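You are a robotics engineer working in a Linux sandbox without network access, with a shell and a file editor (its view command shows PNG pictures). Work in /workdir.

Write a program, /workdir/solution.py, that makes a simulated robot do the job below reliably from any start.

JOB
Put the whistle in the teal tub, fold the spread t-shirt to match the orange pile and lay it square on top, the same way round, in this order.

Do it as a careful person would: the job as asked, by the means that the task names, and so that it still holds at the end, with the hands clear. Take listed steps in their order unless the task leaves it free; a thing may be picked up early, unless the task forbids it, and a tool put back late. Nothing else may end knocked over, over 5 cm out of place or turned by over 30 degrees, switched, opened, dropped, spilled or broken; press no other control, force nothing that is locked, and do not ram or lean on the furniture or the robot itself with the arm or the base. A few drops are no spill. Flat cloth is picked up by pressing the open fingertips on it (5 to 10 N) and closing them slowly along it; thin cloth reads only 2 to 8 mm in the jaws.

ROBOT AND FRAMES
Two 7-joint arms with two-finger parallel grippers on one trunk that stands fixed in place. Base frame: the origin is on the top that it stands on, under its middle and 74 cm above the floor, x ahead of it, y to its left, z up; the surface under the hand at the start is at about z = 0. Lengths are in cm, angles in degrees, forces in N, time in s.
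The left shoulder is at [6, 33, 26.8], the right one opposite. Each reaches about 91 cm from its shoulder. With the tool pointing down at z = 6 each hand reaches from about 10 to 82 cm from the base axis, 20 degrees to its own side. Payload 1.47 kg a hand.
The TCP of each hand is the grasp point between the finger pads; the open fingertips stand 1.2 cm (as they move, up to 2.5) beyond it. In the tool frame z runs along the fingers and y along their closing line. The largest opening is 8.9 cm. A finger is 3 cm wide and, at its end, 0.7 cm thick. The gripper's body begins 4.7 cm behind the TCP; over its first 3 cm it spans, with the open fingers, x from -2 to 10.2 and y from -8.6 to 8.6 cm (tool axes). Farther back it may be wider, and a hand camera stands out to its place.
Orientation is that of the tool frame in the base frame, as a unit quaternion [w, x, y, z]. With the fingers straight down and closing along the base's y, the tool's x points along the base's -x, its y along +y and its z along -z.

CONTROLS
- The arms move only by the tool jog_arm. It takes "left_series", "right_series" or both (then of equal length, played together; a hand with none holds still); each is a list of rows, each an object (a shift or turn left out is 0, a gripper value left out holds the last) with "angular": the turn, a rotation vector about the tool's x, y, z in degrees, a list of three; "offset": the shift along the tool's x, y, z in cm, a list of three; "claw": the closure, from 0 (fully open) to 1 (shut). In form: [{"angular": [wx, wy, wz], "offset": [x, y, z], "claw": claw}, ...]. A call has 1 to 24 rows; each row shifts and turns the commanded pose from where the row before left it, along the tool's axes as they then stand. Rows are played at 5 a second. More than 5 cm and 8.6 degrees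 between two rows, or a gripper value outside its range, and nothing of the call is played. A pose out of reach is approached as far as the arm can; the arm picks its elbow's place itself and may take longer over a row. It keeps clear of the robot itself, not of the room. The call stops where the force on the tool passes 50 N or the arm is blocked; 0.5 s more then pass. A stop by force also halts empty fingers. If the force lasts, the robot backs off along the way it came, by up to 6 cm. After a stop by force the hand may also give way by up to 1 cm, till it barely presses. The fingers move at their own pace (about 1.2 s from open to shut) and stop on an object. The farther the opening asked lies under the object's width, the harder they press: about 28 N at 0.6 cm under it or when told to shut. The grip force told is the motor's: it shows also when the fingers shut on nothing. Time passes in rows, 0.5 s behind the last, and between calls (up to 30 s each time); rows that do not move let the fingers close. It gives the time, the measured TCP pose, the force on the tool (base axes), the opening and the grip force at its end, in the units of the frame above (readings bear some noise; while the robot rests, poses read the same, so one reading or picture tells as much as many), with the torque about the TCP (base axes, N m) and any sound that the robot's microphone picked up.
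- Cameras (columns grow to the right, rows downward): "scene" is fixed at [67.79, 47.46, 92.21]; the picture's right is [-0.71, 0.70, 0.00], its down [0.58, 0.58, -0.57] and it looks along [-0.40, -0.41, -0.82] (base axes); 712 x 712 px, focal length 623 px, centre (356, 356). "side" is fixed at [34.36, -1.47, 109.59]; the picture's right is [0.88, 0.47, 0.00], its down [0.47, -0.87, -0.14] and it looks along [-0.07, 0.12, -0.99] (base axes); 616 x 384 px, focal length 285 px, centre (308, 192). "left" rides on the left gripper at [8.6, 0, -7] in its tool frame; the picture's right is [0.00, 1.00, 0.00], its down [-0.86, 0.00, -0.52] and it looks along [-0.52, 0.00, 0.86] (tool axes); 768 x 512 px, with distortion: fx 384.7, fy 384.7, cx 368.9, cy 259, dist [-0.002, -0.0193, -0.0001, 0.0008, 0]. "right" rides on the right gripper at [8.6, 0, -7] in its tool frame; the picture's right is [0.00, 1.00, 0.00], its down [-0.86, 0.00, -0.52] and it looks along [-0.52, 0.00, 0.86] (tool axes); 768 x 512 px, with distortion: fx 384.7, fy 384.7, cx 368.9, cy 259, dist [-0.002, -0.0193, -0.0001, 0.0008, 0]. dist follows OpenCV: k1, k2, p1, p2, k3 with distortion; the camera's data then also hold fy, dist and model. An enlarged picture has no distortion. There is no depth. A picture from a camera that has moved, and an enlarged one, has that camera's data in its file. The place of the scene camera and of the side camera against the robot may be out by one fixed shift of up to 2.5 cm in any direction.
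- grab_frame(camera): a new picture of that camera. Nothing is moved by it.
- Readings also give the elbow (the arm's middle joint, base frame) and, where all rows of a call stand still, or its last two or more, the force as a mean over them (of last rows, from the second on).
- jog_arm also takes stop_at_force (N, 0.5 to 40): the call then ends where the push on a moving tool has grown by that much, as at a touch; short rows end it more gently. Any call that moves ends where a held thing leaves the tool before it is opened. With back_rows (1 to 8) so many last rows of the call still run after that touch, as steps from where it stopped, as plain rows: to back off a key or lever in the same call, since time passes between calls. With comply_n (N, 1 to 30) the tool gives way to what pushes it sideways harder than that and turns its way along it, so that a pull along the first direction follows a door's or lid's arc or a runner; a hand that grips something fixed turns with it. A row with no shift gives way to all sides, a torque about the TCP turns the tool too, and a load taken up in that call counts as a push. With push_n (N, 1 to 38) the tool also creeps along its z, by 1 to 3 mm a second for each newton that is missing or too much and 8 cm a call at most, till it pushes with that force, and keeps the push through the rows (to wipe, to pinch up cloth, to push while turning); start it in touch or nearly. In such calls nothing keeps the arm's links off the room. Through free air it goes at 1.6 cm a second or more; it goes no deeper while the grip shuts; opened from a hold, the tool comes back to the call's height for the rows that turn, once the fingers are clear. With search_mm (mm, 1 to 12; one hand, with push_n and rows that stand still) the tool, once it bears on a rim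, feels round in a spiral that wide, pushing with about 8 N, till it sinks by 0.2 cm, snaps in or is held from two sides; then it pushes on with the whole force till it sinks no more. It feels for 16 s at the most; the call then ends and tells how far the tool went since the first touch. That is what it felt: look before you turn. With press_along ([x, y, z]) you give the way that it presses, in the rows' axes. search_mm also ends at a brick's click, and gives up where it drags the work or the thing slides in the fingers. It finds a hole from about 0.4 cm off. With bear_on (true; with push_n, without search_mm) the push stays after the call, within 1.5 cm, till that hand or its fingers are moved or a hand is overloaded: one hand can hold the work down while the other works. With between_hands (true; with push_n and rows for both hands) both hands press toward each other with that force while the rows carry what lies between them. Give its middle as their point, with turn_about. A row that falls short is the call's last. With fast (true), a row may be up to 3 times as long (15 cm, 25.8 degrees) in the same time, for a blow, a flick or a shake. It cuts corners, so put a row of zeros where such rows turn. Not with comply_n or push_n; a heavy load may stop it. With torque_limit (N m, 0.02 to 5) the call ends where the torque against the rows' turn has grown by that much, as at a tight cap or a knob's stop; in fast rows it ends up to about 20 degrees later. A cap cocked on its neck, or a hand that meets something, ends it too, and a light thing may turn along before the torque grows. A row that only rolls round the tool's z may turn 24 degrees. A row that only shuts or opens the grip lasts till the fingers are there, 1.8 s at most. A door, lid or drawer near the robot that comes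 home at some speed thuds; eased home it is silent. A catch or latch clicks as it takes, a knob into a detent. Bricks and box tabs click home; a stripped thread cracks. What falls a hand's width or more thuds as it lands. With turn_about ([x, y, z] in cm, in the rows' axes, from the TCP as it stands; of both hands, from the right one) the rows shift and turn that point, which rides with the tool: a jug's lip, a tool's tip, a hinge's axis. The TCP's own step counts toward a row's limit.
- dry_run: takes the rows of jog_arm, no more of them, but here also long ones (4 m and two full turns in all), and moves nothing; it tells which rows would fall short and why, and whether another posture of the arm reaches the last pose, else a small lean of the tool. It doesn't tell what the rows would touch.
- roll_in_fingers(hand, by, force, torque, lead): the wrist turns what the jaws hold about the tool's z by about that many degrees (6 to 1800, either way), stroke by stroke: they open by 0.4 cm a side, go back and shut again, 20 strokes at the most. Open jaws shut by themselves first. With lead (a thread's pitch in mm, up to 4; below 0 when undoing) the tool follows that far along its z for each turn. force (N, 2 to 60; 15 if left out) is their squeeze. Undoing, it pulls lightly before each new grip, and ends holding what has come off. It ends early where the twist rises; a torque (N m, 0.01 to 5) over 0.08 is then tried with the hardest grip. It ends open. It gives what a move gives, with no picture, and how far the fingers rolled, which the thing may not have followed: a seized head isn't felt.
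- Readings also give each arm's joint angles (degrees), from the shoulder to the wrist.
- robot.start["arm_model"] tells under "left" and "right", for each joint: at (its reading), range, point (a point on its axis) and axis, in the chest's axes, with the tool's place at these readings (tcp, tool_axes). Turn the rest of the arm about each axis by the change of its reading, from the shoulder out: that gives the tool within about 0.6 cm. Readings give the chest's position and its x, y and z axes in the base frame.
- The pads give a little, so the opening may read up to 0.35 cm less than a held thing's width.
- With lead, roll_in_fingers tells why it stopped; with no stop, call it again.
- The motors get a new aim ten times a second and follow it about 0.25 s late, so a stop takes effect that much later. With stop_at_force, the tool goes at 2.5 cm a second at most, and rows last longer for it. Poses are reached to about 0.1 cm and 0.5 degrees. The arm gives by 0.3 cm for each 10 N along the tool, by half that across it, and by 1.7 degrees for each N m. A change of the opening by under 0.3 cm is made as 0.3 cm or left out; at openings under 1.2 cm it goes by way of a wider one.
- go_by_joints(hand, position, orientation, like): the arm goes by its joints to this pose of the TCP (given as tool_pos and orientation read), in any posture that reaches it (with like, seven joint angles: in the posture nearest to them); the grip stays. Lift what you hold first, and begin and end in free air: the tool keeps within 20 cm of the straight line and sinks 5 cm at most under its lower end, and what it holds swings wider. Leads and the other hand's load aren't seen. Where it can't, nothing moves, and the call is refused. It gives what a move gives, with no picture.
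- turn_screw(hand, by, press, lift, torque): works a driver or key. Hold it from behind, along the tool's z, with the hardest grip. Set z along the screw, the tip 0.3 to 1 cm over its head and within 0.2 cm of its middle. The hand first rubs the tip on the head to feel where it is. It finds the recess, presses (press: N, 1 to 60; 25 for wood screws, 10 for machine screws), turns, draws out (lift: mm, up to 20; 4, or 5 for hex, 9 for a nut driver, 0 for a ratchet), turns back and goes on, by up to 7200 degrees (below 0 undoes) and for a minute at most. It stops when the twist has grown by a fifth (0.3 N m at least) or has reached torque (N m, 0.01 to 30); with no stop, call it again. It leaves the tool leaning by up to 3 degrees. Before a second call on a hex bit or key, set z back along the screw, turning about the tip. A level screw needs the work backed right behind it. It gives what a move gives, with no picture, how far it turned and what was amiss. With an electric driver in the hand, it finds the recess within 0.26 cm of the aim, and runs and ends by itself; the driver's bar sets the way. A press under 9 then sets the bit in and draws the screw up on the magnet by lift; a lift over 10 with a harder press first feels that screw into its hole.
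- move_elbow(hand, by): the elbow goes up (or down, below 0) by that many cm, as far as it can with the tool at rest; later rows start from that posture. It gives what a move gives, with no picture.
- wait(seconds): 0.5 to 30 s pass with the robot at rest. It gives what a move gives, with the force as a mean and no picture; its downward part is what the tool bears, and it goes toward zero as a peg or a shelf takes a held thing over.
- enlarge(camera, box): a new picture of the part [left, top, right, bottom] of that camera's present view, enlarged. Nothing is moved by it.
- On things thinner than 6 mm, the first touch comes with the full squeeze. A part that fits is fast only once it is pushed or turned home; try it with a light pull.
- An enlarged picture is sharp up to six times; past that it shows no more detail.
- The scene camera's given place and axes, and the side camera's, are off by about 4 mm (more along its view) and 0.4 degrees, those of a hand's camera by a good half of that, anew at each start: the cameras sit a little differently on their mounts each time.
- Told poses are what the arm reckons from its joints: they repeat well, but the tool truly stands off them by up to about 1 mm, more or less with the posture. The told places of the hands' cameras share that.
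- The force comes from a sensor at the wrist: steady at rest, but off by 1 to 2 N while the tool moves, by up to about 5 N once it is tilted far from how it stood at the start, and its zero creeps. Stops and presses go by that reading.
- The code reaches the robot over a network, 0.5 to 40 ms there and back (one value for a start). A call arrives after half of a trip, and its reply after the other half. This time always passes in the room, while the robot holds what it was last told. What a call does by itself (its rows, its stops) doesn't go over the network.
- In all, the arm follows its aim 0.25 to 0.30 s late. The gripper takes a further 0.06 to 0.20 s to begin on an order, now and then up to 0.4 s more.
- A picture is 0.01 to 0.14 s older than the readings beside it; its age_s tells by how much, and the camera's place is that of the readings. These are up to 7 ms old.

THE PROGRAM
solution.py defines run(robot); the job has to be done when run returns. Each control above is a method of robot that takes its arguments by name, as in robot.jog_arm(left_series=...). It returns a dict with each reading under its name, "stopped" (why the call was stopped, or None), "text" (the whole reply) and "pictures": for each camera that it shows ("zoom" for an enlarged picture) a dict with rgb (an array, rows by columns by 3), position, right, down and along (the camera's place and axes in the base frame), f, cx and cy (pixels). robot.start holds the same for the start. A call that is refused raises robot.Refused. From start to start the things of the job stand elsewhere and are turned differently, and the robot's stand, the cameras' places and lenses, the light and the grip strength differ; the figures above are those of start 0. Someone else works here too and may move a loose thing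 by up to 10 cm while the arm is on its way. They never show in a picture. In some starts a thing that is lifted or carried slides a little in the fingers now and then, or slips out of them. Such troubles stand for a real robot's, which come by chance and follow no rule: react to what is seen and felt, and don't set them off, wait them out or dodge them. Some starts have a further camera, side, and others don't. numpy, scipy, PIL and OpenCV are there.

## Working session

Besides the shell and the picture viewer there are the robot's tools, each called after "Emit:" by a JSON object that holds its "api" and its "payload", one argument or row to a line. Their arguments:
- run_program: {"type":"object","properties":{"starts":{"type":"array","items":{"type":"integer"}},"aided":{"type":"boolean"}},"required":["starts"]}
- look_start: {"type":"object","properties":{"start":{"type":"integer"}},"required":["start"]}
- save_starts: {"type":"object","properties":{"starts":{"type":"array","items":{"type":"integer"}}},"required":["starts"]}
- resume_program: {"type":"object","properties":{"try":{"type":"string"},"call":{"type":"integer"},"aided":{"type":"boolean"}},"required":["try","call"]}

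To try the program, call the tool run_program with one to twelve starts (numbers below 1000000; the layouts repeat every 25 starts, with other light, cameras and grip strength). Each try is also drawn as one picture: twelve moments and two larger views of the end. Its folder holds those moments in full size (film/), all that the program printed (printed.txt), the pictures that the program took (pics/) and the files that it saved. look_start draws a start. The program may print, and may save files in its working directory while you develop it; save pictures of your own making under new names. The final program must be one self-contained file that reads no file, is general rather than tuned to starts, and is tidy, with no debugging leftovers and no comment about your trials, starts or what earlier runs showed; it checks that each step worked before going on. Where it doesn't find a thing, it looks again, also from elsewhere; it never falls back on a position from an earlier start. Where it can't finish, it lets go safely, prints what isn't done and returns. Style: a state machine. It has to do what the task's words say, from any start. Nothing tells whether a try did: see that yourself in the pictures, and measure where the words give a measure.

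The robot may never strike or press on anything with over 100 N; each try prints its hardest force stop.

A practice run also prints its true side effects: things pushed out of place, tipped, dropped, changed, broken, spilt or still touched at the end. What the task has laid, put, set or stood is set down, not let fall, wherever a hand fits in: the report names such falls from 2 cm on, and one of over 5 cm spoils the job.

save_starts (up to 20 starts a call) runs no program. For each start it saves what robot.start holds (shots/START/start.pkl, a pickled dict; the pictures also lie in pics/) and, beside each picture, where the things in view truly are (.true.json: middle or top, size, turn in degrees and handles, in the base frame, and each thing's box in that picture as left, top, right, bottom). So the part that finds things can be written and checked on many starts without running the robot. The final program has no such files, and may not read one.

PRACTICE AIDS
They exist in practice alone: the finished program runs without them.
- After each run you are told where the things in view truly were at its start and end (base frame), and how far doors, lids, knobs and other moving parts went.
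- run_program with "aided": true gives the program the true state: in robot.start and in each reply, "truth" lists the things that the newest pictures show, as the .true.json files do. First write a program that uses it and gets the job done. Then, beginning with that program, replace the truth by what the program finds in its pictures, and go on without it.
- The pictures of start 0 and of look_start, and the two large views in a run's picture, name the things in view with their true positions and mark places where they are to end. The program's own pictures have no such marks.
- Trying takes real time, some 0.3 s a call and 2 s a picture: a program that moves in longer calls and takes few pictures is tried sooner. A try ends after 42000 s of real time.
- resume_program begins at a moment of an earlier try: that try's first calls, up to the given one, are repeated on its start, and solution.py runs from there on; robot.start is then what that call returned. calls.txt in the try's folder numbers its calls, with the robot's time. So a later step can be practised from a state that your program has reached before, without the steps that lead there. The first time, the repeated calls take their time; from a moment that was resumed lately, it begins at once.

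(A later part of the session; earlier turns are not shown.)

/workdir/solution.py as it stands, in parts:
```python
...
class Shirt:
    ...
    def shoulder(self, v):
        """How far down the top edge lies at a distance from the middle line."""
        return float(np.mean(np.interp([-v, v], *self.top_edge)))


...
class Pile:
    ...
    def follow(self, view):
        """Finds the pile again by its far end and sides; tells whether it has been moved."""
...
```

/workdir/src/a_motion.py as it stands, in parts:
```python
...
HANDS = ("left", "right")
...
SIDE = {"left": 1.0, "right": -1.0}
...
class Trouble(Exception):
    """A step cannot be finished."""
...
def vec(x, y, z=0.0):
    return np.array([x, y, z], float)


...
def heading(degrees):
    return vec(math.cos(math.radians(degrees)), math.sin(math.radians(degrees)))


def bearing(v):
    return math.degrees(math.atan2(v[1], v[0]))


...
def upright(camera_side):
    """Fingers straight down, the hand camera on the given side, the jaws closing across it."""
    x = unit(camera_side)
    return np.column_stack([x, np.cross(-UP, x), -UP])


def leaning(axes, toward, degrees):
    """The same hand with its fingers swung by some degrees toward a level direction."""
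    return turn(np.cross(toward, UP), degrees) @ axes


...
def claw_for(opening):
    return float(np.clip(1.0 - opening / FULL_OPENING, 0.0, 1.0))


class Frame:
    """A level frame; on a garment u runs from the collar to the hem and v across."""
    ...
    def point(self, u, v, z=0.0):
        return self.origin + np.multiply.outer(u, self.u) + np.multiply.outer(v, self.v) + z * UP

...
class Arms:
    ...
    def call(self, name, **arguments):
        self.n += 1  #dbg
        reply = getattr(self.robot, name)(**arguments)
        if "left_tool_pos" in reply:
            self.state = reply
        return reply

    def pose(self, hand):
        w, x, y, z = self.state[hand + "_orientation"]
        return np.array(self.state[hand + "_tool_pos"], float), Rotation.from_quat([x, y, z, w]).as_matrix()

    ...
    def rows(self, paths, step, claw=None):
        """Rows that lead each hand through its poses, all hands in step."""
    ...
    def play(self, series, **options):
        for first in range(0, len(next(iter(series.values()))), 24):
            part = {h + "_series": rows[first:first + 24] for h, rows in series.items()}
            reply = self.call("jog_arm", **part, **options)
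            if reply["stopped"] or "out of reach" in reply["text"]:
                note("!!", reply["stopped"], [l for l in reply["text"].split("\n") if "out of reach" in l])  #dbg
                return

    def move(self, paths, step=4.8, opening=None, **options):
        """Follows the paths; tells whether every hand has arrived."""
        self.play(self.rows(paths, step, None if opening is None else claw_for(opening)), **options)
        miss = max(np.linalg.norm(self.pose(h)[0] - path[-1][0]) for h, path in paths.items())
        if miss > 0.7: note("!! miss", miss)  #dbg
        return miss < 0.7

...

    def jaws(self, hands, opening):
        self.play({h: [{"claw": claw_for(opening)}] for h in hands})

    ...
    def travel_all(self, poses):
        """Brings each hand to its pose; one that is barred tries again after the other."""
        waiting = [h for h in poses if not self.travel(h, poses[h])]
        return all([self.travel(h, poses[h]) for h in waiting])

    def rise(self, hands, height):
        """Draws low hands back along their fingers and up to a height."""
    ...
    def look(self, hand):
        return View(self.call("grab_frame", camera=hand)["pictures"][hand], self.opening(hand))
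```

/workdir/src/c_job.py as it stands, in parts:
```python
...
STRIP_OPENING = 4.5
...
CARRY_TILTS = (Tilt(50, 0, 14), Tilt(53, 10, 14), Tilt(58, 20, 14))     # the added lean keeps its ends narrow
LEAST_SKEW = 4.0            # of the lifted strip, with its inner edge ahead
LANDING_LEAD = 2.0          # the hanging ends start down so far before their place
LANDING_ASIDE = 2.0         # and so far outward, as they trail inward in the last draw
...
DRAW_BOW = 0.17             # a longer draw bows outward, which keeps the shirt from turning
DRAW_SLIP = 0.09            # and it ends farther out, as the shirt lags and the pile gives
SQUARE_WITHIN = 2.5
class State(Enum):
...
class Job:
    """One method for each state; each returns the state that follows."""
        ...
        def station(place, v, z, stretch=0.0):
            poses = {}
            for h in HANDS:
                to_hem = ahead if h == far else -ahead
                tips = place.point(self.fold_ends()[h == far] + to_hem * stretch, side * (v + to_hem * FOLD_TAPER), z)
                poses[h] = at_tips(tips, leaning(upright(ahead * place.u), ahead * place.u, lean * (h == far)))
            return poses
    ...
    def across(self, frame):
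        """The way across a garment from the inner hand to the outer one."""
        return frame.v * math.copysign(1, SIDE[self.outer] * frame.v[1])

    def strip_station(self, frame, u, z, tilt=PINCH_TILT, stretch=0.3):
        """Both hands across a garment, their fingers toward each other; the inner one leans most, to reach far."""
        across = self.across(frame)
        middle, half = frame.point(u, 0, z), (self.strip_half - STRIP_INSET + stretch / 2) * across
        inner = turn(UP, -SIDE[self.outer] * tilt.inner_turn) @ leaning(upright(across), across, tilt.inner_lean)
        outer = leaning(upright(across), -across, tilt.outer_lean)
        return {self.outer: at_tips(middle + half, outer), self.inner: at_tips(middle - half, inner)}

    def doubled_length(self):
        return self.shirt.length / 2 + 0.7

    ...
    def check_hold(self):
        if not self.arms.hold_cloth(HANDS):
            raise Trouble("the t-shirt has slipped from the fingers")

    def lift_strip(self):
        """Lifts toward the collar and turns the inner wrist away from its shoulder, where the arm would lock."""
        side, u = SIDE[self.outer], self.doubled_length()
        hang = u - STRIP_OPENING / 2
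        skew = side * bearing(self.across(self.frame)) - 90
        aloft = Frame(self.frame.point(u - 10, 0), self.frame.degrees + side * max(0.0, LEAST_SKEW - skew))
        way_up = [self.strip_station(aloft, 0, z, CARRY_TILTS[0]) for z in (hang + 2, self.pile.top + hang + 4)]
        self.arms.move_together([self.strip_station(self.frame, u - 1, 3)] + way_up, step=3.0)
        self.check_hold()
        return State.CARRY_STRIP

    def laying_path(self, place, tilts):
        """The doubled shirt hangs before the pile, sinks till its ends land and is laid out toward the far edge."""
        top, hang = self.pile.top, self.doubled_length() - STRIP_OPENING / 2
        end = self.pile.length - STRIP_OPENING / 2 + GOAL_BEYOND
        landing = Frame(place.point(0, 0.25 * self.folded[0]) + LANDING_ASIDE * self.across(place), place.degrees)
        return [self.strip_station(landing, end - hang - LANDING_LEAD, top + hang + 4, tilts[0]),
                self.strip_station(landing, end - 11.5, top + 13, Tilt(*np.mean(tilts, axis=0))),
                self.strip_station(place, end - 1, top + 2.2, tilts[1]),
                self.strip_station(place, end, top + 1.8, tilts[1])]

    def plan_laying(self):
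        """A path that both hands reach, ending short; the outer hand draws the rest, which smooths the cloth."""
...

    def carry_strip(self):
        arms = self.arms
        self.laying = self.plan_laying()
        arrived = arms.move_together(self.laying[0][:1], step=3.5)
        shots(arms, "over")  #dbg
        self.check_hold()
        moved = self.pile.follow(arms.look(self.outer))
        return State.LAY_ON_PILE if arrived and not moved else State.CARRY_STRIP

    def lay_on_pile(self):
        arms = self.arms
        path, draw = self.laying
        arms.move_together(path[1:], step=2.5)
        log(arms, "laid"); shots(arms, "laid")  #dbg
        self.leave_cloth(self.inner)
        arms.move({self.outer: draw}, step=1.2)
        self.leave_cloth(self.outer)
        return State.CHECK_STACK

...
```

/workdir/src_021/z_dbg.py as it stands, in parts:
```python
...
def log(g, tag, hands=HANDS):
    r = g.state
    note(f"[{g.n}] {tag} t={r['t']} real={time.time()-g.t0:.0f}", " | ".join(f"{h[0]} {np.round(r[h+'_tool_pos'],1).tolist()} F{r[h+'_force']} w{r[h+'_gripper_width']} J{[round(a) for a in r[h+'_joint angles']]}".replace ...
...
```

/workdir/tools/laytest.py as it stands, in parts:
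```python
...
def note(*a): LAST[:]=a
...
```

```bash
cd /workdir && cat src/b_sight.py; cat exp/air.py; cat tools/build.py
```

```text
# ---------------------------------------------------------------- sight

WHISTLE_HEIGHT = 1.8
TUB_HEIGHT, TUB_WALL = 4.0, 0.45


class View:
    """A picture from a hand's camera, with that hand's own fingers masked out."""

    def __init__(self, picture, opening):
        self.rgb = np.asarray(picture["rgb"])
        self.position = np.asarray(picture["position"], float)
        self.axes = np.column_stack([picture["right"], picture["down"], picture["along"]]).astype(float)
        self.f = np.array([picture["f"], picture.get("fy", picture["f"])], float)
        self.centre = np.array([picture["cx"], picture["cy"]], float)
        self.dist = np.asarray(picture.get("dist", np.zeros(5)), float)
        self.clear = np.ones(self.rgb.shape[:2], np.uint8)
        gap = max(0.0, 14 * opening - 6)
        finger = np.array([(gap, 32), (32 + 17 * opening, 32), (38 + 19.5 * opening, 78), (54 + 19.5 * opening, 78),
                           (64 + 23 * opening, 135), (82 + 23 * opening, 135), (107 + 22 * opening, 175),
                           (250 + 14 * opening, 254), (gap, 254)])
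        for mirror in (1, -1):
            cv2.fillPoly(self.clear, [np.int32(self.centre + finger * [mirror, 1])], 0)

    def pixels(self, points):
        local = (points - self.position) @ self.axes
        depth = np.maximum(local[..., 2], 1e-3)
        x, y = local[..., 0] / depth, local[..., 1] / depth
        k1, k2, p1, p2, k3 = self.dist
        r2 = np.minimum(x * x + y * y, 3.0)
        gain = 1 + r2 * (k1 + r2 * (k2 + r2 * k3))
        x, y = (x * gain + 2 * p1 * x * y + p2 * (r2 + 2 * x * x),
                y * gain + p1 * (r2 + 2 * y * y) + 2 * p2 * x * y)
        return np.clip(x * self.f[0] + self.centre[0], -9, 9999), np.clip(y * self.f[1] + self.centre[1], -9, 9999)

    def hide(self, points):
        """Masks out what lies between some points, with a margin."""
        hull = cv2.convexHull(np.int32(np.column_stack(self.pixels(points))))
        cv2.fillConvexPoly(self.clear, hull, 0)
        cv2.polylines(self.clear, [hull], True, 0, 44)

    def sample(self, points):
        """The colours seen at a grid of points, and which of them are in sight."""
        column, row = (np.float32(a - 0.5) for a in self.pixels(points))
        colours = cv2.remap(self.rgb, column, row, cv2.INTER_LINEAR, borderMode=cv2.BORDER_REPLICATE)
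        seen = cv2.remap(self.clear, column, row, cv2.INTER_NEAREST) > 0
        return cv2.GaussianBlur(colours.astype(np.float32), (0, 0), 0.7), seen


def orangeness(colours):
    return (colours[..., 0] - colours[..., 1]) / (colours.sum(-1) + 25.0)


def tealness(colours):
    return (np.minimum(colours[..., 1], colours[..., 2]) - colours[..., 0]) / (colours.sum(-1) + 12.0)


class Plan:
    """A top view of a level patch at some height, put together from several pictures."""

    def __init__(self, views, x_range, y_range, z, cell):
        self.cell = cell
        grid = np.meshgrid(np.arange(*x_range, cell), np.arange(*y_range, cell), indexing="ij")
        self.points = WORLD.point(*grid, z)
        self.samples = [view.sample(self.points) for view in views]
        self.sightings = np.sum([seen for _, seen in self.samples], axis=0)
        self.seen = self.sightings > 0

    @classmethod
    def around(cls, views, middle, radius, z, cell):
        x, y = middle[:2]
        return cls(views, (x - radius, x + radius), (y - radius, y + radius), z, cell)

    @classmethod
    def of_table(cls, views, z=0.4, cell=0.2):
        return cls(views, (-3, 67), (-78, 78), z, cell)

    def mean(self, measure):
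        total = np.sum([measure(colours) * seen for colours, seen in self.samples], axis=0)
        return total / np.maximum(self.sightings, 1)

    def cloth(self):
        score = self.mean(orangeness)
        if not (score > 0.15).any():
            return score > 0.15
        level = np.median(score[score > 0.15])
        core = ndimage.binary_opening(score > 0.75 * level, iterations=max(1, round(0.6 / self.cell)))
        core |= ndimage.binary_closing(core, np.ones((3, 3)), iterations=round(1.4 / self.cell))
        rim = ndimage.binary_dilation(core, np.ones((3, 3)), iterations=max(1, round(0.8 / self.cell)))
        return ndimage.binary_fill_holes(rim & (score > 0.48 * level))

    def blobs(self, mask, least):
        """The connected parts of a mask with at least so many square cm, the largest first."""
        labels, _ = ndimage.label(mask)
        areas = np.bincount(labels.ravel())[1:] * self.cell ** 2
        return [labels == k + 1 for k in np.argsort(-areas) if areas[k] >= least]

    def area(self, mask):
        return mask.sum() * self.cell ** 2

    def middle(self, mask):
        return self.points[mask].mean(0) * LEVEL

    def nearest(self, masks, point):
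        return min(masks, key=lambda mask: apart(self.middle(mask), point), default=None)


def hull_of(mask):
    filled = np.zeros(mask.shape, np.uint8)
    cv2.fillConvexPoly(filled, cv2.convexHull(np.argwhere(mask)[:, ::-1].astype(np.int32)), 1)
    return filled > 0


class Box:
    """The smallest level rectangle round some points; its frame's u runs the long way."""

    def __init__(self, points):
        middle, (a, b), degrees = cv2.minAreaRect(np.float32(points[:, :2]))
        self.frame = Frame(middle, degrees if a >= b else degrees + 90)
        self.middle, self.length, self.width = self.frame.origin, max(a, b), min(a, b)

    def holds(self, points, margin=0.0):
        u, v = self.frame.local(points)
        return (np.abs(u) < self.length / 2 + margin) & (np.abs(v) < self.width / 2 + margin)


def locate_tub(views):
    plan = Plan.of_table(views, TUB_HEIGHT / 2, 0.3)
    teal = np.any([seen & (tealness(colours) > 0.1) for colours, seen in plan.samples], axis=0)
    blobs = plan.blobs(ndimage.binary_opening(teal, iterations=2), 25)
    return Box(plan.points[blobs[0]]) if blobs else None


def measure_tub(view, near):
    """The tub's footprint: what its outline covers both at the table's level and at its rim's."""
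    covered = True
    for z in (0.0, TUB_HEIGHT):
        plan = Plan.around([view], near, 22, z, 0.1)
        blobs = plan.blobs(ndimage.binary_opening(plan.mean(tealness) > 0.1, iterations=2), 20)
        if not blobs:
            return None
        covered = covered & hull_of(blobs[0])
    return Box(plan.points[covered]) if plan.area(covered) > 30 else None


def black_area_in(view, tub):
    """How many square cm on the tub's floor are dark and much less teal than the rest of it."""
    plan = Plan.around([view], tub.middle, 8, WHISTLE_HEIGHT, 0.1)
    colours, seen = plan.samples[0]
    colours = cv2.GaussianBlur(colours, (0, 0), 1.5)
    floor = seen & tub.holds(plan.points, -TUB_WALL)
    greyness = (colours[..., 0] + 1) / (colours[..., 1:].min(-1) + 6)
    level = np.median(greyness[floor])
    black = floor & (greyness > level + 0.25 * (1 - level)) & (colours.max(-1) < 130)
    return plan.area(ndimage.binary_opening(black, iterations=3))


class Whistle:
    """A dark shape taken for the whistle: its round barrel, the way its mouthpiece points and its contrast."""

    def __init__(self, plan, mask, contrast):
        self.box = Box(plan.points[mask])
        depth = ndimage.distance_transform_edt(mask) * plan.cell
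        self.barrel = plan.middle(depth > 0.85 * depth.max())
        distance = apart(plan.points, self.barrel)
        self.mouth = unit(plan.middle(mask & (distance > 0.7 * distance[mask].max())) - self.barrel)
        self.whole = depth.max() > 0.85 and 4.2 < self.box.length < 7.5
        outside = ndimage.distance_transform_edt(~mask) * plan.cell
        self.contrast = np.percentile(contrast[(0.4 < outside) & (outside < 1.2)], 15)
        self.by_cloth = plan.area((outside < 2.0) & (plan.mean(orangeness) > 0.15)) > 0.5


def whistles_in(plan):
    """Whistle shapes that stand out all round. They are darker and bluer than the table; its shadows are not bluer."""
    colours, seen = plan.samples[0]
    teal = tealness(colours) > 0.13
    plain = seen & ~teal & (orangeness(colours) < 0.12)
    if not plain.any():
        return []
    red, blue = colours[..., 0], colours[..., 2]
    warmth = np.median((red / (blue + 1))[plain])
    ground = cv2.medianBlur(np.uint8(red), 2 * round(4.5 / plan.cell) + 1)
    shade = np.where(teal, 1.0, np.clip((3 * red - 2 * warmth * blue) / (ground + 1.0), 0, 1))
    cut_off = ndimage.binary_dilation(~seen, border_value=1)

    def darkest_whistle(dark):
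        for level in (0.2, 0.3, 0.4, 0.5, 0.6):
            for mask in plan.blobs(ndimage.binary_fill_holes(dark & (shade < level)), 4.0)[:1]:
                if plan.area(mask) > 17 or (mask & cut_off).any():
                    return None
                whistle = Whistle(plan, mask, shade - level)
                if whistle.whole:
                    return whistle
        return None
    blobs = plan.blobs(ndimage.binary_opening(plain & (shade < 0.6) & (red < ground)), 4.0)
    blobs = [blob for blob in blobs if plan.area(blob & (red < 0.75 * ground)) > 2.0]
    return [whistle for whistle in map(darkest_whistle, blobs) if whistle and whistle.contrast > 0.08]


def line_fit(along, across):
    """A robust line across = offset + slope * along."""
    keep = np.ones(len(along), bool)
    for _ in range(4):
        slope, offset = np.polyfit(along[keep], across[keep], 1)
        error = np.abs(across - offset - slope * along)
        keep = error <= max(0.25, 2.0 * np.median(error))
    return np.array([offset, slope])


class Outline:
    """The outline of a garment, measured in a frame."""
    STEP = 0.4

    def __init__(self, points, frame):
        self.u, self.v = frame.local(points)

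    def _edge(self, along, across, sign, low, high):
        stations = np.arange(low, high, self.STEP)
        index = np.round((along - low) / self.STEP).astype(int)
        inside = (index >= 0) & (index < len(stations))
        ends = np.full(len(stations), -np.inf)
        np.maximum.at(ends, index[inside], sign * across[inside])
        found = np.isfinite(ends)
        if found.sum() < max(2, len(stations) // 2):
            raise NotSeen("an edge of the cloth is not where it should be")
        return stations[found], sign * (ends[found] + 0.05)

    def side(self, sign, low, high):
        return self._edge(self.u, self.v, sign, low, high)

    def end(self, sign, low, high):
        return self._edge(self.v, self.u, sign, low, high)

    def half_width(self, sign, low, high):
        return sign * float(np.median(self.side(sign, low, high)[1]))

    def top(self):
        return float(np.percentile(self.u, 0.03))

    def bottom(self):
        return float(np.median(self.end(1, -6, 6)[1]))

    def middle_line(self, low, high):
        return (line_fit(*self.side(1, low, high)) + line_fit(*self.side(-1, low, high))) / 2


def square_frames(plan, mask):
    """The four frames at the middle of a shape along which most of its outline runs straight."""
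    edge = plan.points[mask & ~ndimage.binary_erosion(mask)]

    def sharpness(degrees):
        counts = [np.bincount(((a - a.min()) / 0.2).astype(int)) for a in Frame((0, 0), degrees).local(edge)]
        return sum((ndimage.gaussian_filter1d(c.astype(float), 1.5, mode="constant") ** 2).sum() for c in counts)
    angle = max(np.arange(-45, 45, 0.5), key=sharpness)
    return [Frame(plan.middle(mask), angle + 90 * k) for k in range(4)]


class Shirt:
    """The spread shirt: its frame has the origin on its middle line, level with the collar's tips."""

    def __init__(self, plan, mask):
        points = plan.points[mask]

        def sleeves_ahead(frame):
            u, v = frame.local(points)
            middle = (v.max() + v.min()) / 2
            spread = np.abs(v - middle)
            return -u[spread > 0.9 * spread.max()].mean() - 3 * abs(middle)
        frame = max(square_frames(plan, mask), key=sleeves_ahead)
        for _ in range(2):
            outline = Outline(points, frame)
            top, hem = outline.top(), outline.bottom()
            frame = frame.along(top, *outline.middle_line((top + hem) / 2, hem - 2))
        outline = Outline(points, frame)
        self.frame, self.length = frame, outline.bottom()
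        self.half_body = np.mean([outline.half_width(s, self.length / 2, self.length - 2) for s in (1, -1)])
        self.half_span = (np.percentile(outline.v, 99.98) - np.percentile(outline.v, 0.02)) / 2
        self.top_edge = outline.end(-1, -self.half_body, self.half_body)

    def shoulder(self, v):
        """How far down the top edge lies at a distance from the middle line."""
        return float(np.mean(np.interp([-v, v], *self.top_edge)))


def height_of(views, middle):
    """The height at which two views of a patterned top agree best."""
    def agreement(z):
        (a, seen_a), (b, seen_b) = Plan.around(views, middle, 8, z, 0.15).samples
        a, b = (grey - cv2.GaussianBlur(grey, (0, 0), 8) for grey in (a.sum(-1), b.sum(-1)))
        return np.corrcoef(a[seen_a & seen_b], b[seen_a & seen_b])[0, 1]
    return float(max(np.arange(1.0, 12.0, 0.1), key=agreement))


class Pile:
    """Folded shirts seen from above: the frame's origin is the middle of their collar edge."""

    def __init__(self, views, near, collar_to_hem):
        self.height = height_of(views, near)
        self.top = self.height + 0.5
        plan = Plan.around(views[-1:], near, 25, self.height - 1.0, 0.15)
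        blob = plan.nearest(plan.blobs(plan.cloth(), 250), near)
        if blob is None:
            raise NotSeen("the pile is not in sight")
        mask = hull_of(blob)
        self.outline = plan.points[blob & ~ndimage.binary_erosion(blob)]
        printed = ndimage.binary_erosion(mask, iterations=8) & plan.seen & (plan.mean(orangeness) < 0.08)
        if plan.area(printed) > 10 and apart(plan.middle(printed), plan.middle(mask)) > 2:
            collar_to_hem = plan.middle(printed) - plan.middle(mask)
        frame = max(square_frames(plan, mask), key=lambda f: f.u @ collar_to_hem)
        outline = Outline(plan.points[mask], frame)
        self.frame = frame.along(outline.top(), *outline.middle_line(-7, 7))
        self.length = outline.bottom() - outline.top()
        self.width = outline.half_width(1, -7, 7) + outline.half_width(-1, -7, 7)
        self.middle = self.frame.point(self.length / 2, 0)

    def covers(self, points, margin=0.0):
        u, v = self.frame.local(points)
        return (-margin < u) & (u < self.length + margin) & (np.abs(v) < self.width / 2 + margin)

    def floor_at(self, point):
        """The height of what a thing at this point would lie on."""
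        return self.top if self.covers(point) else 0.0

    def follow(self, view):
        """Finds the pile again by its far end and sides; tells whether it has been moved."""
        plan = Plan.around([view], self.middle, 26, self.height - 1.0, 0.15)
        blobs = plan.blobs(plan.cloth() & (self.frame.local(plan.points)[0] > 4), 120)
        save_plan(plan, "follow.jpg", blobs[0] if blobs else None)  #dbg
        if not blobs or plan.area(ndimage.binary_dilation(blobs[0], iterations=3) & ~plan.seen) > 2:
            return False
        mask = hull_of(blobs[0])
        if Box(plan.points[mask]).width < 9:
            return False
        frame = max(square_frames(plan, mask), key=lambda f: f.u @ self.frame.u)
        outline = Outline(plan.points[mask], frame)
        end = outline.bottom()
        width = sum(outline.half_width(side, end - 11, end - 2) for side in (1, -1))
        frame = frame.along(end - self.length, *outline.middle_line(end - 11, end - 2))
        middle = frame.point(self.length / 2, 0)
        note("follow", middle - self.middle, frame.degrees - self.frame.degrees, width)  #dbg
        if apart(middle, self.middle) < 2.0 or abs(width - self.width) > 2.0:
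            return False
        self.frame, self.middle = frame, middle
        return True


def dry2(arms, stations, step):
    a = arms.rows({h: [s[h] for s in stations] for h in HANDS}, step)
    return "fall short" not in arms.call("dry_run", **{h + "_series": a[h][:24] for h in HANDS})["text"]
def run(robot):
    global LEAST_SKEW
    rng = np.random.default_rng(int(abs(robot.start["pictures"]["left"]["position"][0] * 1e3 + robot.start["pictures"]["left"]["position"][1] * 1e5)))
    j = Job(robot); arms = j.arms; j.outer, j.inner = HANDS
    class S: length = 49.8
    j.shirt = S; j.strip_half = 10.1; j.folded = [1, -1]; j.check_hold = lambda: None
    J = lambda h="right": [round(a) for a in np.array(arms.state[h + "_joint angles"])[[0, 1, 5]]]
    for k in range(N_CASES):
        bad = k >= N_CASES - 2
        x, y, deg = (31.5, 2.5, -11) if bad else (rng.uniform(29.5, 34), rng.uniform(-3, 6), rng.uniform(-14, -2))
        py = rng.choice([35.3, 45.3, 55.3])
        p = object.__new__(Pile); p.length, p.width, p.top = 24.0, 21.2, 4.3; p.middle = vec(45.5, py); p.frame = Frame(p.middle - 12 * heading(1), 1); j.pile = p
        u = j.doubled_length(); j.frame = Frame(vec(x, y) - u * heading(deg), deg)
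        axes = leaning(upright(vec(1, 0)), vec(1, 0), 22)
        arms.travel_all({h: (vec(38, SIDE[h] * 23, 45), axes) for h in HANDS})
        ok = arms.travel_all(j.strip_station(j.frame, u, 14, stretch=0))
        hang, tilt = u - STRIP_OPENING / 2, CARRY_TILTS[0]
        a = ok and arms.move_together([j.strip_station(j.frame, u, z, stretch=0) for z in (4, 1.2)]); out = [J()]
        if not a: note("CASE", round(x, 1), round(y, 1), round(deg), "no pinch", ok); arms.rise(HANDS, 22); continue
        path, draw = j.plan_laying()
        LEAST_SKEW = -99 if bad else 4.0
        j.lift_strip(); out.append(J()); d = dry2(arms, path[:1], 3.5); out.append(int(d))
        if bad:
            home = {h: arms.pose(h) for h in HANDS}; c0 = j.frame.point(u - 10, 0); z = p.top + hang + 4
            DET = dict(turn=(0, 0, 25, 0, tilt), fwd=(14, 0, 10, 0, tilt), fwdin=(14, -10, 10, 0, tilt), fwdturn=(20, 0, 25, 0, tilt), lean=(6, 0, 10, 0, Tilt(30, 0, 14)), up=(6, 0, 10, 14, tilt), eup=10, edown=-10)
            for name in rng.permutation(list(DET)):
                v = DET[name]
                if isinstance(v, int): arms.call("move_elbow", hand="right", by=v)
                else: arms.move_together([j.strip_station(Frame(c0 + vec(v[0], v[1]), v[2]), 0, z + v[3], v[4])], step=3.5)
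                d = dry2(arms, path[:1], 3.5); out += [name, J(), int(d)]
                if d: break
                arms.move_together([home], step=3.5)
        c = d and arms.move_together(path[:1], step=3.5); out.append(J())
        note("CASE", round(x, 1), round(y, 1), round(deg), round(py), "real", int(c), *[str(o).replace(" ", "") for o in out])
        if not d: break
N_CASES = 8
"""build.py final | build.py dbg 'python config text'"""
import sys,re
parts=[open(f'/workdir/src/{n}.py').read() for n in ('a_motion','b_sight','c_job')]
text=''.join(parts)
if sys.argv[1]=='final':
    text=''.join(l for l in text.splitlines(True) if not l.rstrip().endswith('#dbg'))
else:
    text+=open('/workdir/src/z_dbg.py').read()+"\nSTOP_AT=None; SKIP_WHISTLE=False; VAR={};KEYED={}; LOOKS=True; RESUME=None; RESUME_AT=None\n"+(sys.argv[2] if len(sys.argv)>2 else '')+"\n"
if len(sys.argv)>3:
    import base64
    text+="RESUME=%r\n"%base64.b64encode(open(sys.argv[3],'rb').read()).decode()
compile(text,'solution.py','exec')
open('/workdir/solution.py','w').write(text)
print(len(text.splitlines()),'lines')
```

```bash
cd /workdir && cat tools/meas.py && python3 tools/meas.py 022 023 2>&1 | cut -c1-200
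```

```text
"""meas.py RUN... : widths of the laid shirt from the last top picture, in the true pile's frame"""
import sys,glob,json,re
RUNS=sys.argv[1:]; sys.argv=sys.argv[:1]; __name__='t'
exec(open('/workdir/tools/otest.py').read().split("if __name__")[0])
from cam import loadj
def true_pile(L):
    t=[]
    for c in('scene','left','right'):
        a=json.load(open(f'/workdir/shots/{L}/pics/000_{c}.true.json')); t+=a['things'] if isinstance(a,dict) else a
    P=max([x for x in t if x['name']=='folded orange t-shirt' and 'centre' in x],key=lambda x:x['centre'][2])
    return Frame(P['centre'],P['yaw']-90)
for r in RUNS:
  rows=[]
  for d in sorted(glob.glob(f'/workdir/runs/{r}_*start*')):
    s=int(d.split('start')[1].split('_')[0]); F=true_pile(s%25)
    f=glob.glob(d+'/s_*_top_*.jpg')
    p=loadj(f[0]) if f else load([x for x in sorted(glob.glob(d+'/pics/*.png')) if 'scene' not in x and 'side' not in x][-1])
    if apart(np.array(p['position']),F.origin)>6: print(s,'no top view'); continue
    plan=Plan.around([View(p,0.0 if f else 2.2)],F.origin,20,5.0,0.1); m=plan.nearest(plan.blobs(plan.cloth(),250),F.origin)
    u,v=F.local(plan.points[m]); sg=1 if F.v[1]*F.origin[1]>0 else -1; v=v*sg
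    w=lambda a,b:np.ptp(v[(u>a)&(u<b)])
    row=[np.ptp(v),w(-1,1),w(9,10.5),np.ptp(u),-v.min()-10.75,v.max()-10.75,-u.min()-12.2,u.max()-12.2]; rows.append(row)
    L=open(d+'/log.txt').read() if os.path.exists(d+'/log.txt') else ''
    fo=[l for l in L.split('\n') if l.startswith('folded')]; sw=''
    if fo and fo[-1].count('[')>3:
        a,b=eval(fo[-1][fo[-1].index('[['):]); n=min(len(a),len(b)); sw=(np.abs(a[:n])+np.abs(b[:n]))[[0,n//2,-1]].round(1)
    print(s,'max %.1f mid %.1f fold %.1f len %.1f | in %.1f out %.1f near %.1f far %.1f |'%tuple(row),sw,*re.findall(r' w([\d.]+)',''.join(re.findall('strip pinch.*',L)[-1:])),*re.findall(r'laying ([\d.]+)',L)[-1:],*re.findall(r"'TAG': '(\w+)'",L),'!!'*('!! miss' in L.split('PINCH_STRIP')[-1]))
  print(r,'mean',np.mean(rows,0).round(2),'max',np.max(rows,0).round(1))
700 max 21.5 mid 20.9 fold 20.1 len 25.5 | in 0.9 out -0.9 near 1.2 far -0.2 |  
702 max 22.4 mid 21.2 fold 19.9 len 25.5 | in 1.6 out -0.7 near 0.3 far 0.8 |  
704 max 21.2 mid 20.9 fold 20.3 len 25.4 | in 0.5 out -0.8 near 0.9 far 0.1 |  
706 no top view
707 max 22.6 mid 21.5 fold 20.1 len 26.3 | in 0.6 out 0.5 near 1.0 far 1.0 |  
709 max 22.0 mid 21.1 fold 20.3 len 26.0 | in 0.9 out -0.4 near 0.6 far 1.0 |  
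713 max 20.8 mid 20.1 fold 20.1 len 25.7 | in -0.7 out -0.0 near 1.1 far 0.3 |  
716 max 24.0 mid 23.5 fold 20.9 len 25.6 | in 2.5 out -0.0 near 0.8 far 0.4 |  
718 max 21.8 mid 21.1 fold 19.5 len 24.6 | in 1.2 out -0.9 near -0.4 far 0.6 |  
722 max 21.8 mid 21.2 fold 20.3 len 24.9 | in 0.4 out -0.2 near 0.3 far 0.2 |  
723 max 23.8 mid 22.4 fold 20.1 len 25.7 | in 1.4 out 0.8 near 0.4 far 1.0 |  
724 max 19.8 mid 19.4 fold 19.2 len 25.0 | in -0.6 out -1.1 near 1.1 far -0.4 |  
022 mean [21.97 21.22 20.08 25.48  0.8  -0.33  0.66  0.42] max [24.  23.5 20.9 26.3  2.5  0.8  1.2  1. ]
701 max 20.7 mid 20.4 fold 19.5 len 25.5 | in -0.4 out -0.3 near -0.0 far 1.2 |  
706 max 21.9 mid 21.3 fold 20.1 len 25.5 | in 0.4 out 0.0 near 0.1 far 1.0 |  
710 max 23.0 mid 21.4 fold 19.8 len 26.0 | in 1.0 out 0.5 near 0.7 far 0.8 |  
717 no top view
719 max 21.4 mid 20.1 fold 18.9 len 26.3 | in 0.2 out -0.3 near 1.7 far 0.2 |  
720 max 22.8 mid 21.6 fold 20.3 len 25.5 | in 1.3 out -0.0 near 1.0 far 0.1 |  
721 max 22.5 mid 21.8 fold 19.5 len 25.6 | in 0.9 out 0.1 near 0.3 far 0.9 |  
732 max 22.6 mid 21.6 fold 20.0 len 25.3 | in 1.6 out -0.6 near 0.6 far 0.3 |  
741 max 23.5 mid 22.8 fold 20.4 len 26.3 | in -1.0 out 3.0 near 1.2 far 0.7 |  
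743 max 22.4 mid 21.6 fold 20.1 len 25.5 | in -0.8 out 1.7 near 0.2 far 1.0 |  
747 max 22.9 mid 21.6 fold 20.0 len 25.9 | in 1.0 out 0.4 near 0.5 far 1.0 |  
749 max 22.0 mid 20.8 fold 19.2 len 25.6 | in 1.0 out -0.5 near 1.2 far -0.0 |  
023 mean [22.34 21.38 19.8  25.71  0.48  0.36  0.68  0.63] max [23.5 22.8 20.4 26.3  1.6  3.   1.7  1.2]
```

```bash
cd /workdir && for d in runs/01[3-6]_*start* runs/02[01]_*start*; do f=$d/log.txt; [ -f $f ] && awk -v d=$d '/CARRY_STRIP/{n++; on=1} /CHECK_STACK/{on=0} on&&/!!/{m=m" | "substr($0,1,90)} END{if(n>1||m!="")print d,n,m}' $f; done | cut -c1-330; grep -h "^laying" runs/01[4-6]_*/log.txt runs/02[01]_*/log.txt | awk '{print $2}' | sort -n | uniq -c | tr '\n' ';'
```

```text
runs/014_start416 1  | !! None ['left hand out of reach, approached as far as the arm can: row 1 (row 1: the arm  | !! miss 13.77
runs/015_start513 1  | !! miss 0.79
runs/015_start516 1  | !! dry left hand would fall short: row 1, 2 (row 1: the arm would meet the robot's body; s
runs/021_start516 1  | !! dry left hand would fall short: row 1, 2 (row 1: the arm would meet the other arm; shor
      5 0.0;     28 6.0;      4 7.5;      3 7.75;      2 9.5;      1 10.25;      1 10.75;      1 16.75;      1 17.75;      1 18.25;
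```

```bash
cd /workdir && grep -h CASE runs/027_*/log.txt | cut -c1-150 | sort -k2,2n | head -40; ls runs/023_start717 | head; sed -n 1,200p runs/023_start717/calls.txt | tail -32 | cut -c1-110
```

```text
CASE 29.5 5.2 -14 55 real 1 [151,-56,-45] [69,-52,35] 1 [86,40,31]
CASE 29.6 2.2 -9 35 real 1 [83,2,32] [53,-59,48] 1 [65,6,21]
CASE 29.9 0.3 -9 55 real 1 [91,0,32] [47,-63,54] 1 [73,40,28]
CASE 30.2 -0.4 -11 45 real 1 [128,-67,-38] [62,-65,47] 1 [86,25,28]
CASE 30.3 -1.5 -7 45 real 1 [78,-1,34] [39,-64,61] 1 [60,24,21]
CASE 30.3 4.8 -9 35 real 1 [143,-65,-40] [60,-52,40] 1 [72,6,21]
CASE 30.5 5.3 -11 55 real 1 [145,-63,-41] [62,-51,39] 1 [80,40,29]
CASE 30.6 2.9 -11 55 real 1 [88,3,31] [57,-55,44] 1 [78,40,29]
CASE 30.9 4.6 -2 45 real 1 [138,-56,-23] [63,-56,41] 1 [82,24,26]
CASE 30.9 5.7 -9 45 real 1 [145,-62,-38] [64,-50,38] 1 [79,24,24]
CASE 31.0 1.4 -6 45 real 1 [131,-61,-28] [55,-60,48] 1 [75,24,25]
CASE 31.2 -2.7 -12 35 real 1 [67,-3,32] [34,-62,64] 1 [42,7,20]
CASE 31.5 2.5 -11 35 real 1 [136,-62,-36] [47,-64,40] 1 fwdturn [60,2,84] 1 [81,6,22]
CASE 31.5 2.5 -11 35 real 1 [137,-63,-37] [47,-63,40] 1 edown [-6,-83,85] 1 [-40,-53,67]
CASE 31.5 2.5 -11 45 real 1 [137,-62,-37] [47,-64,40] 1 fwd [58,-24,57] 1 [80,24,26]
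CASE 31.5 2.5 -11 55 real 1 [137,-62,-36] [47,-63,40] 1 fwdturn [59,3,84] 1 [90,42,33]
CASE 31.5 2.5 -11 55 real 1 [137,-62,-36] [47,-64,40] 1 eup [47,-64,40] 1 [67,41,28]
CASE 31.5 2.5 -11 55 real 1 [137,-62,-37] [47,-63,40] 1 eup [47,-63,40] 1 [67,40,26]
CASE 31.5 2.5 -11 no pinch False
CASE 31.5 2.5 -11 no pinch False
CASE 31.8 5.8 -9 35 real 1 [144,-65,-38] [63,-48,38] 1 [74,6,22]
CASE 31.9 5.1 -9 35 real 1 [142,-66,-37] [61,-50,40] 1 [73,6,21]
CASE 32.0 -1.3 -13 45 real 1 [90,-1,31] [49,-59,53] 1 [70,24,23]
CASE 32.0 1.6 -10 45 real 1 [133,-66,-36] [55,-56,47] 1 [74,24,24]
CASE 32.0 2.1 -4 35 real 1 [147,-17,20] [55,-57,48] 1 [70,6,22]
CASE 32.4 3.6 -3 35 real 1 [136,-56,-20] [61,-55,43] 1 [79,6,22]
CASE 32.5 1.9 -12 45 real 1 [96,5,33] [56,-54,45] 1 [74,24,24]
CASE 32.5 3.7 -9 45 real 1 [138,-68,-36] [59,-52,43] 1 [75,24,24]
CASE 32.6 2.1 -3 45 real 1 [103,13,45] [54,-57,48] 1 [74,24,24]
CASE 32.6 2.7 -4 45 real 1 [99,12,42] [55,-55,46] 1 [74,24,24]
CASE 32.8 2.5 -7 45 real 1 [134,-67,-32] [56,-54,45] 1 [76,24,24]
CASE 32.9 2.4 -13 55 real 0 [99,7,34] [140,-69,-57] 0 [140,-69,-57]
CASE 32.9 2.5 -11 35 real 1 [136,-67,-37] [57,-52,44] 1 [72,6,21]
CASE 33.2 0.7 -5 55 real 1 [128,-61,-23] [53,-57,50] 1 [79,39,29]
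CASE 33.3 -1.7 -5 45 real 1 [121,-52,-14] [53,-62,53] 1 [79,24,25]
CASE 33.3 1.4 -12 45 real 1 [133,-67,-37] [56,-53,46] 1 [74,24,24]
CASE 33.7 -0.6 -3 35 real 1 [126,-55,-14] [51,-59,53] 1 [70,6,21]
CASE 33.7 4.8 -12 45 real 1 [143,-64,-38] [64,-47,38] 1 [80,24,26]
calls.txt
film
film.png
pics
printed.txt
solution.py
55 76.6 s jog_arm
56 77.4 s jog_arm
57 78.2 s jog_arm
58 78.9 s jog_arm
59 80.7 s jog_arm
60 84.8 s jog_arm
61 86.0 s jog_arm
62 87.4 s jog_arm
63 89.3 s go_by_joints
64 91.7 s go_by_joints
65 92.8 s jog_arm
66 92.9 s grab_frame
67 92.9 s grab_frame
68 95.4 s go_by_joints
69 98.5 s go_by_joints
70 100.1 s jog_arm
71 100.1 s grab_frame
72 101.5 s jog_arm
73 102.2 s jog_arm
74 103.0 s jog_arm
75 103.8 s jog_arm
76 105.3 s jog_arm
77 109.1 s jog_arm
78 111.8 s jog_arm
79 114.1 s jog_arm
80 114.1 s grab_frame
81 115.1 s jog_arm
82 115.1 s grab_frame
83 116.2 s jog_arm
84 127.8 s jog_arm
85 129.1 s jog_arm
86 130.5 s jog_arm
```

```bash
cd /workdir && grep -h "!! dry" runs/*/log.txt | sed 's/[0-9.]\+/N/g' | cut -c1-60 | sort | uniq -c | sort -rn | head; grep -n "could_move" src/*.py; cp -r src src_027
```

```text
     30 !! dry right hand would fall short: row N, N, N, N, N, N, N 
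     26 !! dry right hand would fall short: row N, N, N, N (row N: t
     10 !! dry right hand would fall short: row N, N, N, N, N (row N
      6 !! dry right hand would fall short: row N, N, N, N, N, N (ro
      6 !! dry right hand would fall short: row N, N, N, N (row N: j
      2 !! dry left hand would fall short: row N, N (row N: the arm 
      1 !! dry right hand would fall short: row N, N, N (row N: join
src/a_motion.py:230:    def could_move(self, hand, *path):
src/c_job.py:246:                    if self.arms.travel(hand, hovering(pose)) and self.arms.could_move(hand, pose):
src/c_job.py:341:            if arrived and arms.could_move(hand, pose):
src/c_job.py:634:            if arms.could_move(hand, *path):
```

```bash
cd /workdir && python3 - <<'E'
import re
p='src/a_motion.py'; s=open(p).read()
old=s[s.index("    def move(self, paths, step=4.8"):s.index("    def jaws(self")]
new='''    def move(self, paths, step=4.8, opening=None, within=0.7, **options):
        """Follows the paths; tells whether every hand has arrived."""
        self.play(self.rows(paths, step, None if opening is None else claw_for(opening)), **options)
        miss = max(np.linalg.norm(self.pose(h)[0] - path[-1][0]) for h, path in paths.items())
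        if miss > 0.7: note("!! miss", miss)  #dbg
        return miss < within

    def move_together(self, stations, **options):
        return self.move({h: [station[h] for station in stations] for h in stations[0]}, **options)

    def could_move(self, paths, step=50.0):
        reply = self.call("dry_run", **{h + "_series": rows[:24] for h, rows in self.rows(paths, step).items()})
        if "fall short" in reply["text"]: note("!! dry", reply["text"][:120])  #dbg
        return "fall short" not in reply["text"]

'''
s=s.replace(old,new); open(p,'w').write(s)
p='src/c_job.py'; s=open(p).read()
s=s.replace("self.arms.could_move(hand, pose)","self.arms.could_move({hand: [pose]})")
s=s.replace("arms.could_move(hand, pose)","arms.could_move({hand: [pose]})")
s=s.replace("arms.could_move(hand, *path)","arms.could_move({hand: path})")
s=s.replace('''LEAST_SKEW = 4.0            # of the lifted strip, with its inner edge ahead
''','''LIFT_BACK = 10.0            # it is lifted toward its collar
ALOFT = ((24.0, 7.0), (32.0, 20.0), (40.0, 35.0))       # its least x and skew, which keep the inner arm from locking
''')
s=s.replace("DRAW_SLIP = 0.09 ","DRAW_SLIP = 0.03 ")
old=s[s.index("    def lift_strip(self):"):s.index("    def laying_path(")]
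new='''    def hang(self):
        return self.doubled_length() - STRIP_OPENING / 2

    def aloft(self, z, least_x, least_skew):
        """The hands with the strip hanging, its inner edge turned ahead so that the wrist keeps off its shoulder."""
        side = SIDE[self.outer]
        skew = side * bearing(self.across(self.frame)) - 90
        x, y, _ = self.frame.point(self.doubled_length() - LIFT_BACK, 0)
        frame = Frame((max(x, least_x), y), self.frame.degrees + side * max(0.0, least_skew - skew))
        return self.strip_station(frame, 0, z, CARRY_TILTS[0])

    def lift_strip(self):
        way_up = [self.aloft(self.hang() + z, *ALOFT[0]) for z in (2, self.pile.top + 4)]
        self.arms.move_together([self.strip_station(self.frame, self.doubled_length() - 1, 3)] + way_up, step=3.0)
        self.check_hold()
        return State.CARRY_STRIP

'''
s=s.replace(old,new)
s=s.replace("top, hang = self.pile.top, self.doubled_length() - STRIP_OPENING / 2","top, hang = self.pile.top, self.hang()")
old=s[s.index("    def carry_strip(self):"):s.index("    def lay_on_pile(")]
new='''    def carry_strip(self):
        """Carries the hanging shirt to the pile, by a detour if an arm would lock on the straight way."""
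        arms = self.arms
        self.laying = self.plan_laying()
        way = {h: [pose] for h, pose in self.laying[0][0].items()}
        for detour in ALOFT[1:]:
            if arms.could_move(way, step=3.5):
                break
            arms.move_together([self.aloft(self.hang() + self.pile.top + 4, *detour)], step=3.5)
            log(arms, "detour")  #dbg
        if not arms.move(way, step=3.5, within=3.0):
            raise Trouble("the hands cannot carry the t-shirt to the pile")
        shots(arms, "over")  #dbg
        self.check_hold()
        return State.CARRY_STRIP if self.pile.follow(arms.look(self.outer)) else State.LAY_ON_PILE

'''
s=s.replace(old,new); open(p,'w').write(s)
E
cat > exp/air2.py <<'E'


def run(robot):
    global ALOFT, shots, log
    rng = np.random.default_rng(int(abs(robot.start["pictures"]["left"]["position"][0] * 1e3 + robot.start["pictures"]["left"]["position"][1] * 1e5)))
    j = Job(robot); arms = j.arms; j.outer, j.inner = HANDS
    class S: length = 49.8
    j.shirt = S; j.strip_half = 10.1; j.folded = [1, -1]; j.check_hold = lambda: None
    J = lambda h="right": [round(a) for a in np.array(arms.state[h + "_joint angles"])[[0, 1, 5]]]
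    shots = lambda *a: None; out = []; log = lambda g, tag: out.extend([tag, J()]); arms.look = lambda h: None
    real = ALOFT
    for k in range(N_CASES):
        bad = k % 3 != 0
        x, y, deg = (rng.uniform(30, 34), rng.uniform(-2, 6), rng.uniform(-16, -8))
        py = rng.choice([35.3, 45.3, 55.3])
        p = object.__new__(Pile); p.length, p.width, p.top = 24.0, 21.2, 4.3; p.middle = vec(45.5, py); p.frame = Frame(p.middle - 12 * heading(1), 1); j.pile = p
        p.follow = lambda v: False
        u = j.doubled_length(); j.frame = Frame(vec(x, y) - u * heading(deg), deg)
        axes = leaning(upright(vec(1, 0)), vec(1, 0), 22)
        arms.travel_all({h: (vec(38, SIDE[h] * 23, 45), axes) for h in HANDS})
        ok = arms.travel_all(j.strip_station(j.frame, u, 14, stretch=0))
        a = ok and arms.move_together([j.strip_station(j.frame, u, z, stretch=0) for z in (4, 1.2)]); out[:] = [J()]
        if not a: note("CASE", round(x, 1), round(y, 1), round(deg), "no pinch", ok); arms.rise(HANDS, 22); continue
        ALOFT = ((0.0, -99.0),) + real[1:] if bad else real
        j.lift_strip(); out.append(J())
        path, _ = j.plan_laying()
        d = arms.could_move({h: [path[0][h]] for h in HANDS}, 3.5); res = "dryok"
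        if not d:
            try: j.carry_strip(); res = "carried"
            except Trouble: res = "FAIL"
            out.append(J())
        arms.move_together([j.strip_station(Frame((42, 6), 10), 0, 34, CARRY_TILTS[0])], step=4.5)
        note("CASE", "noturn" if bad else "real", round(x, 1), round(y, 1), round(deg), round(py), res, *[str(o).replace(" ", "") for o in out])
N_CASES = 12
E
python3 tools/build.py dbg '' && cat exp/air2.py >> solution.py
```

```text
1393 lines
```

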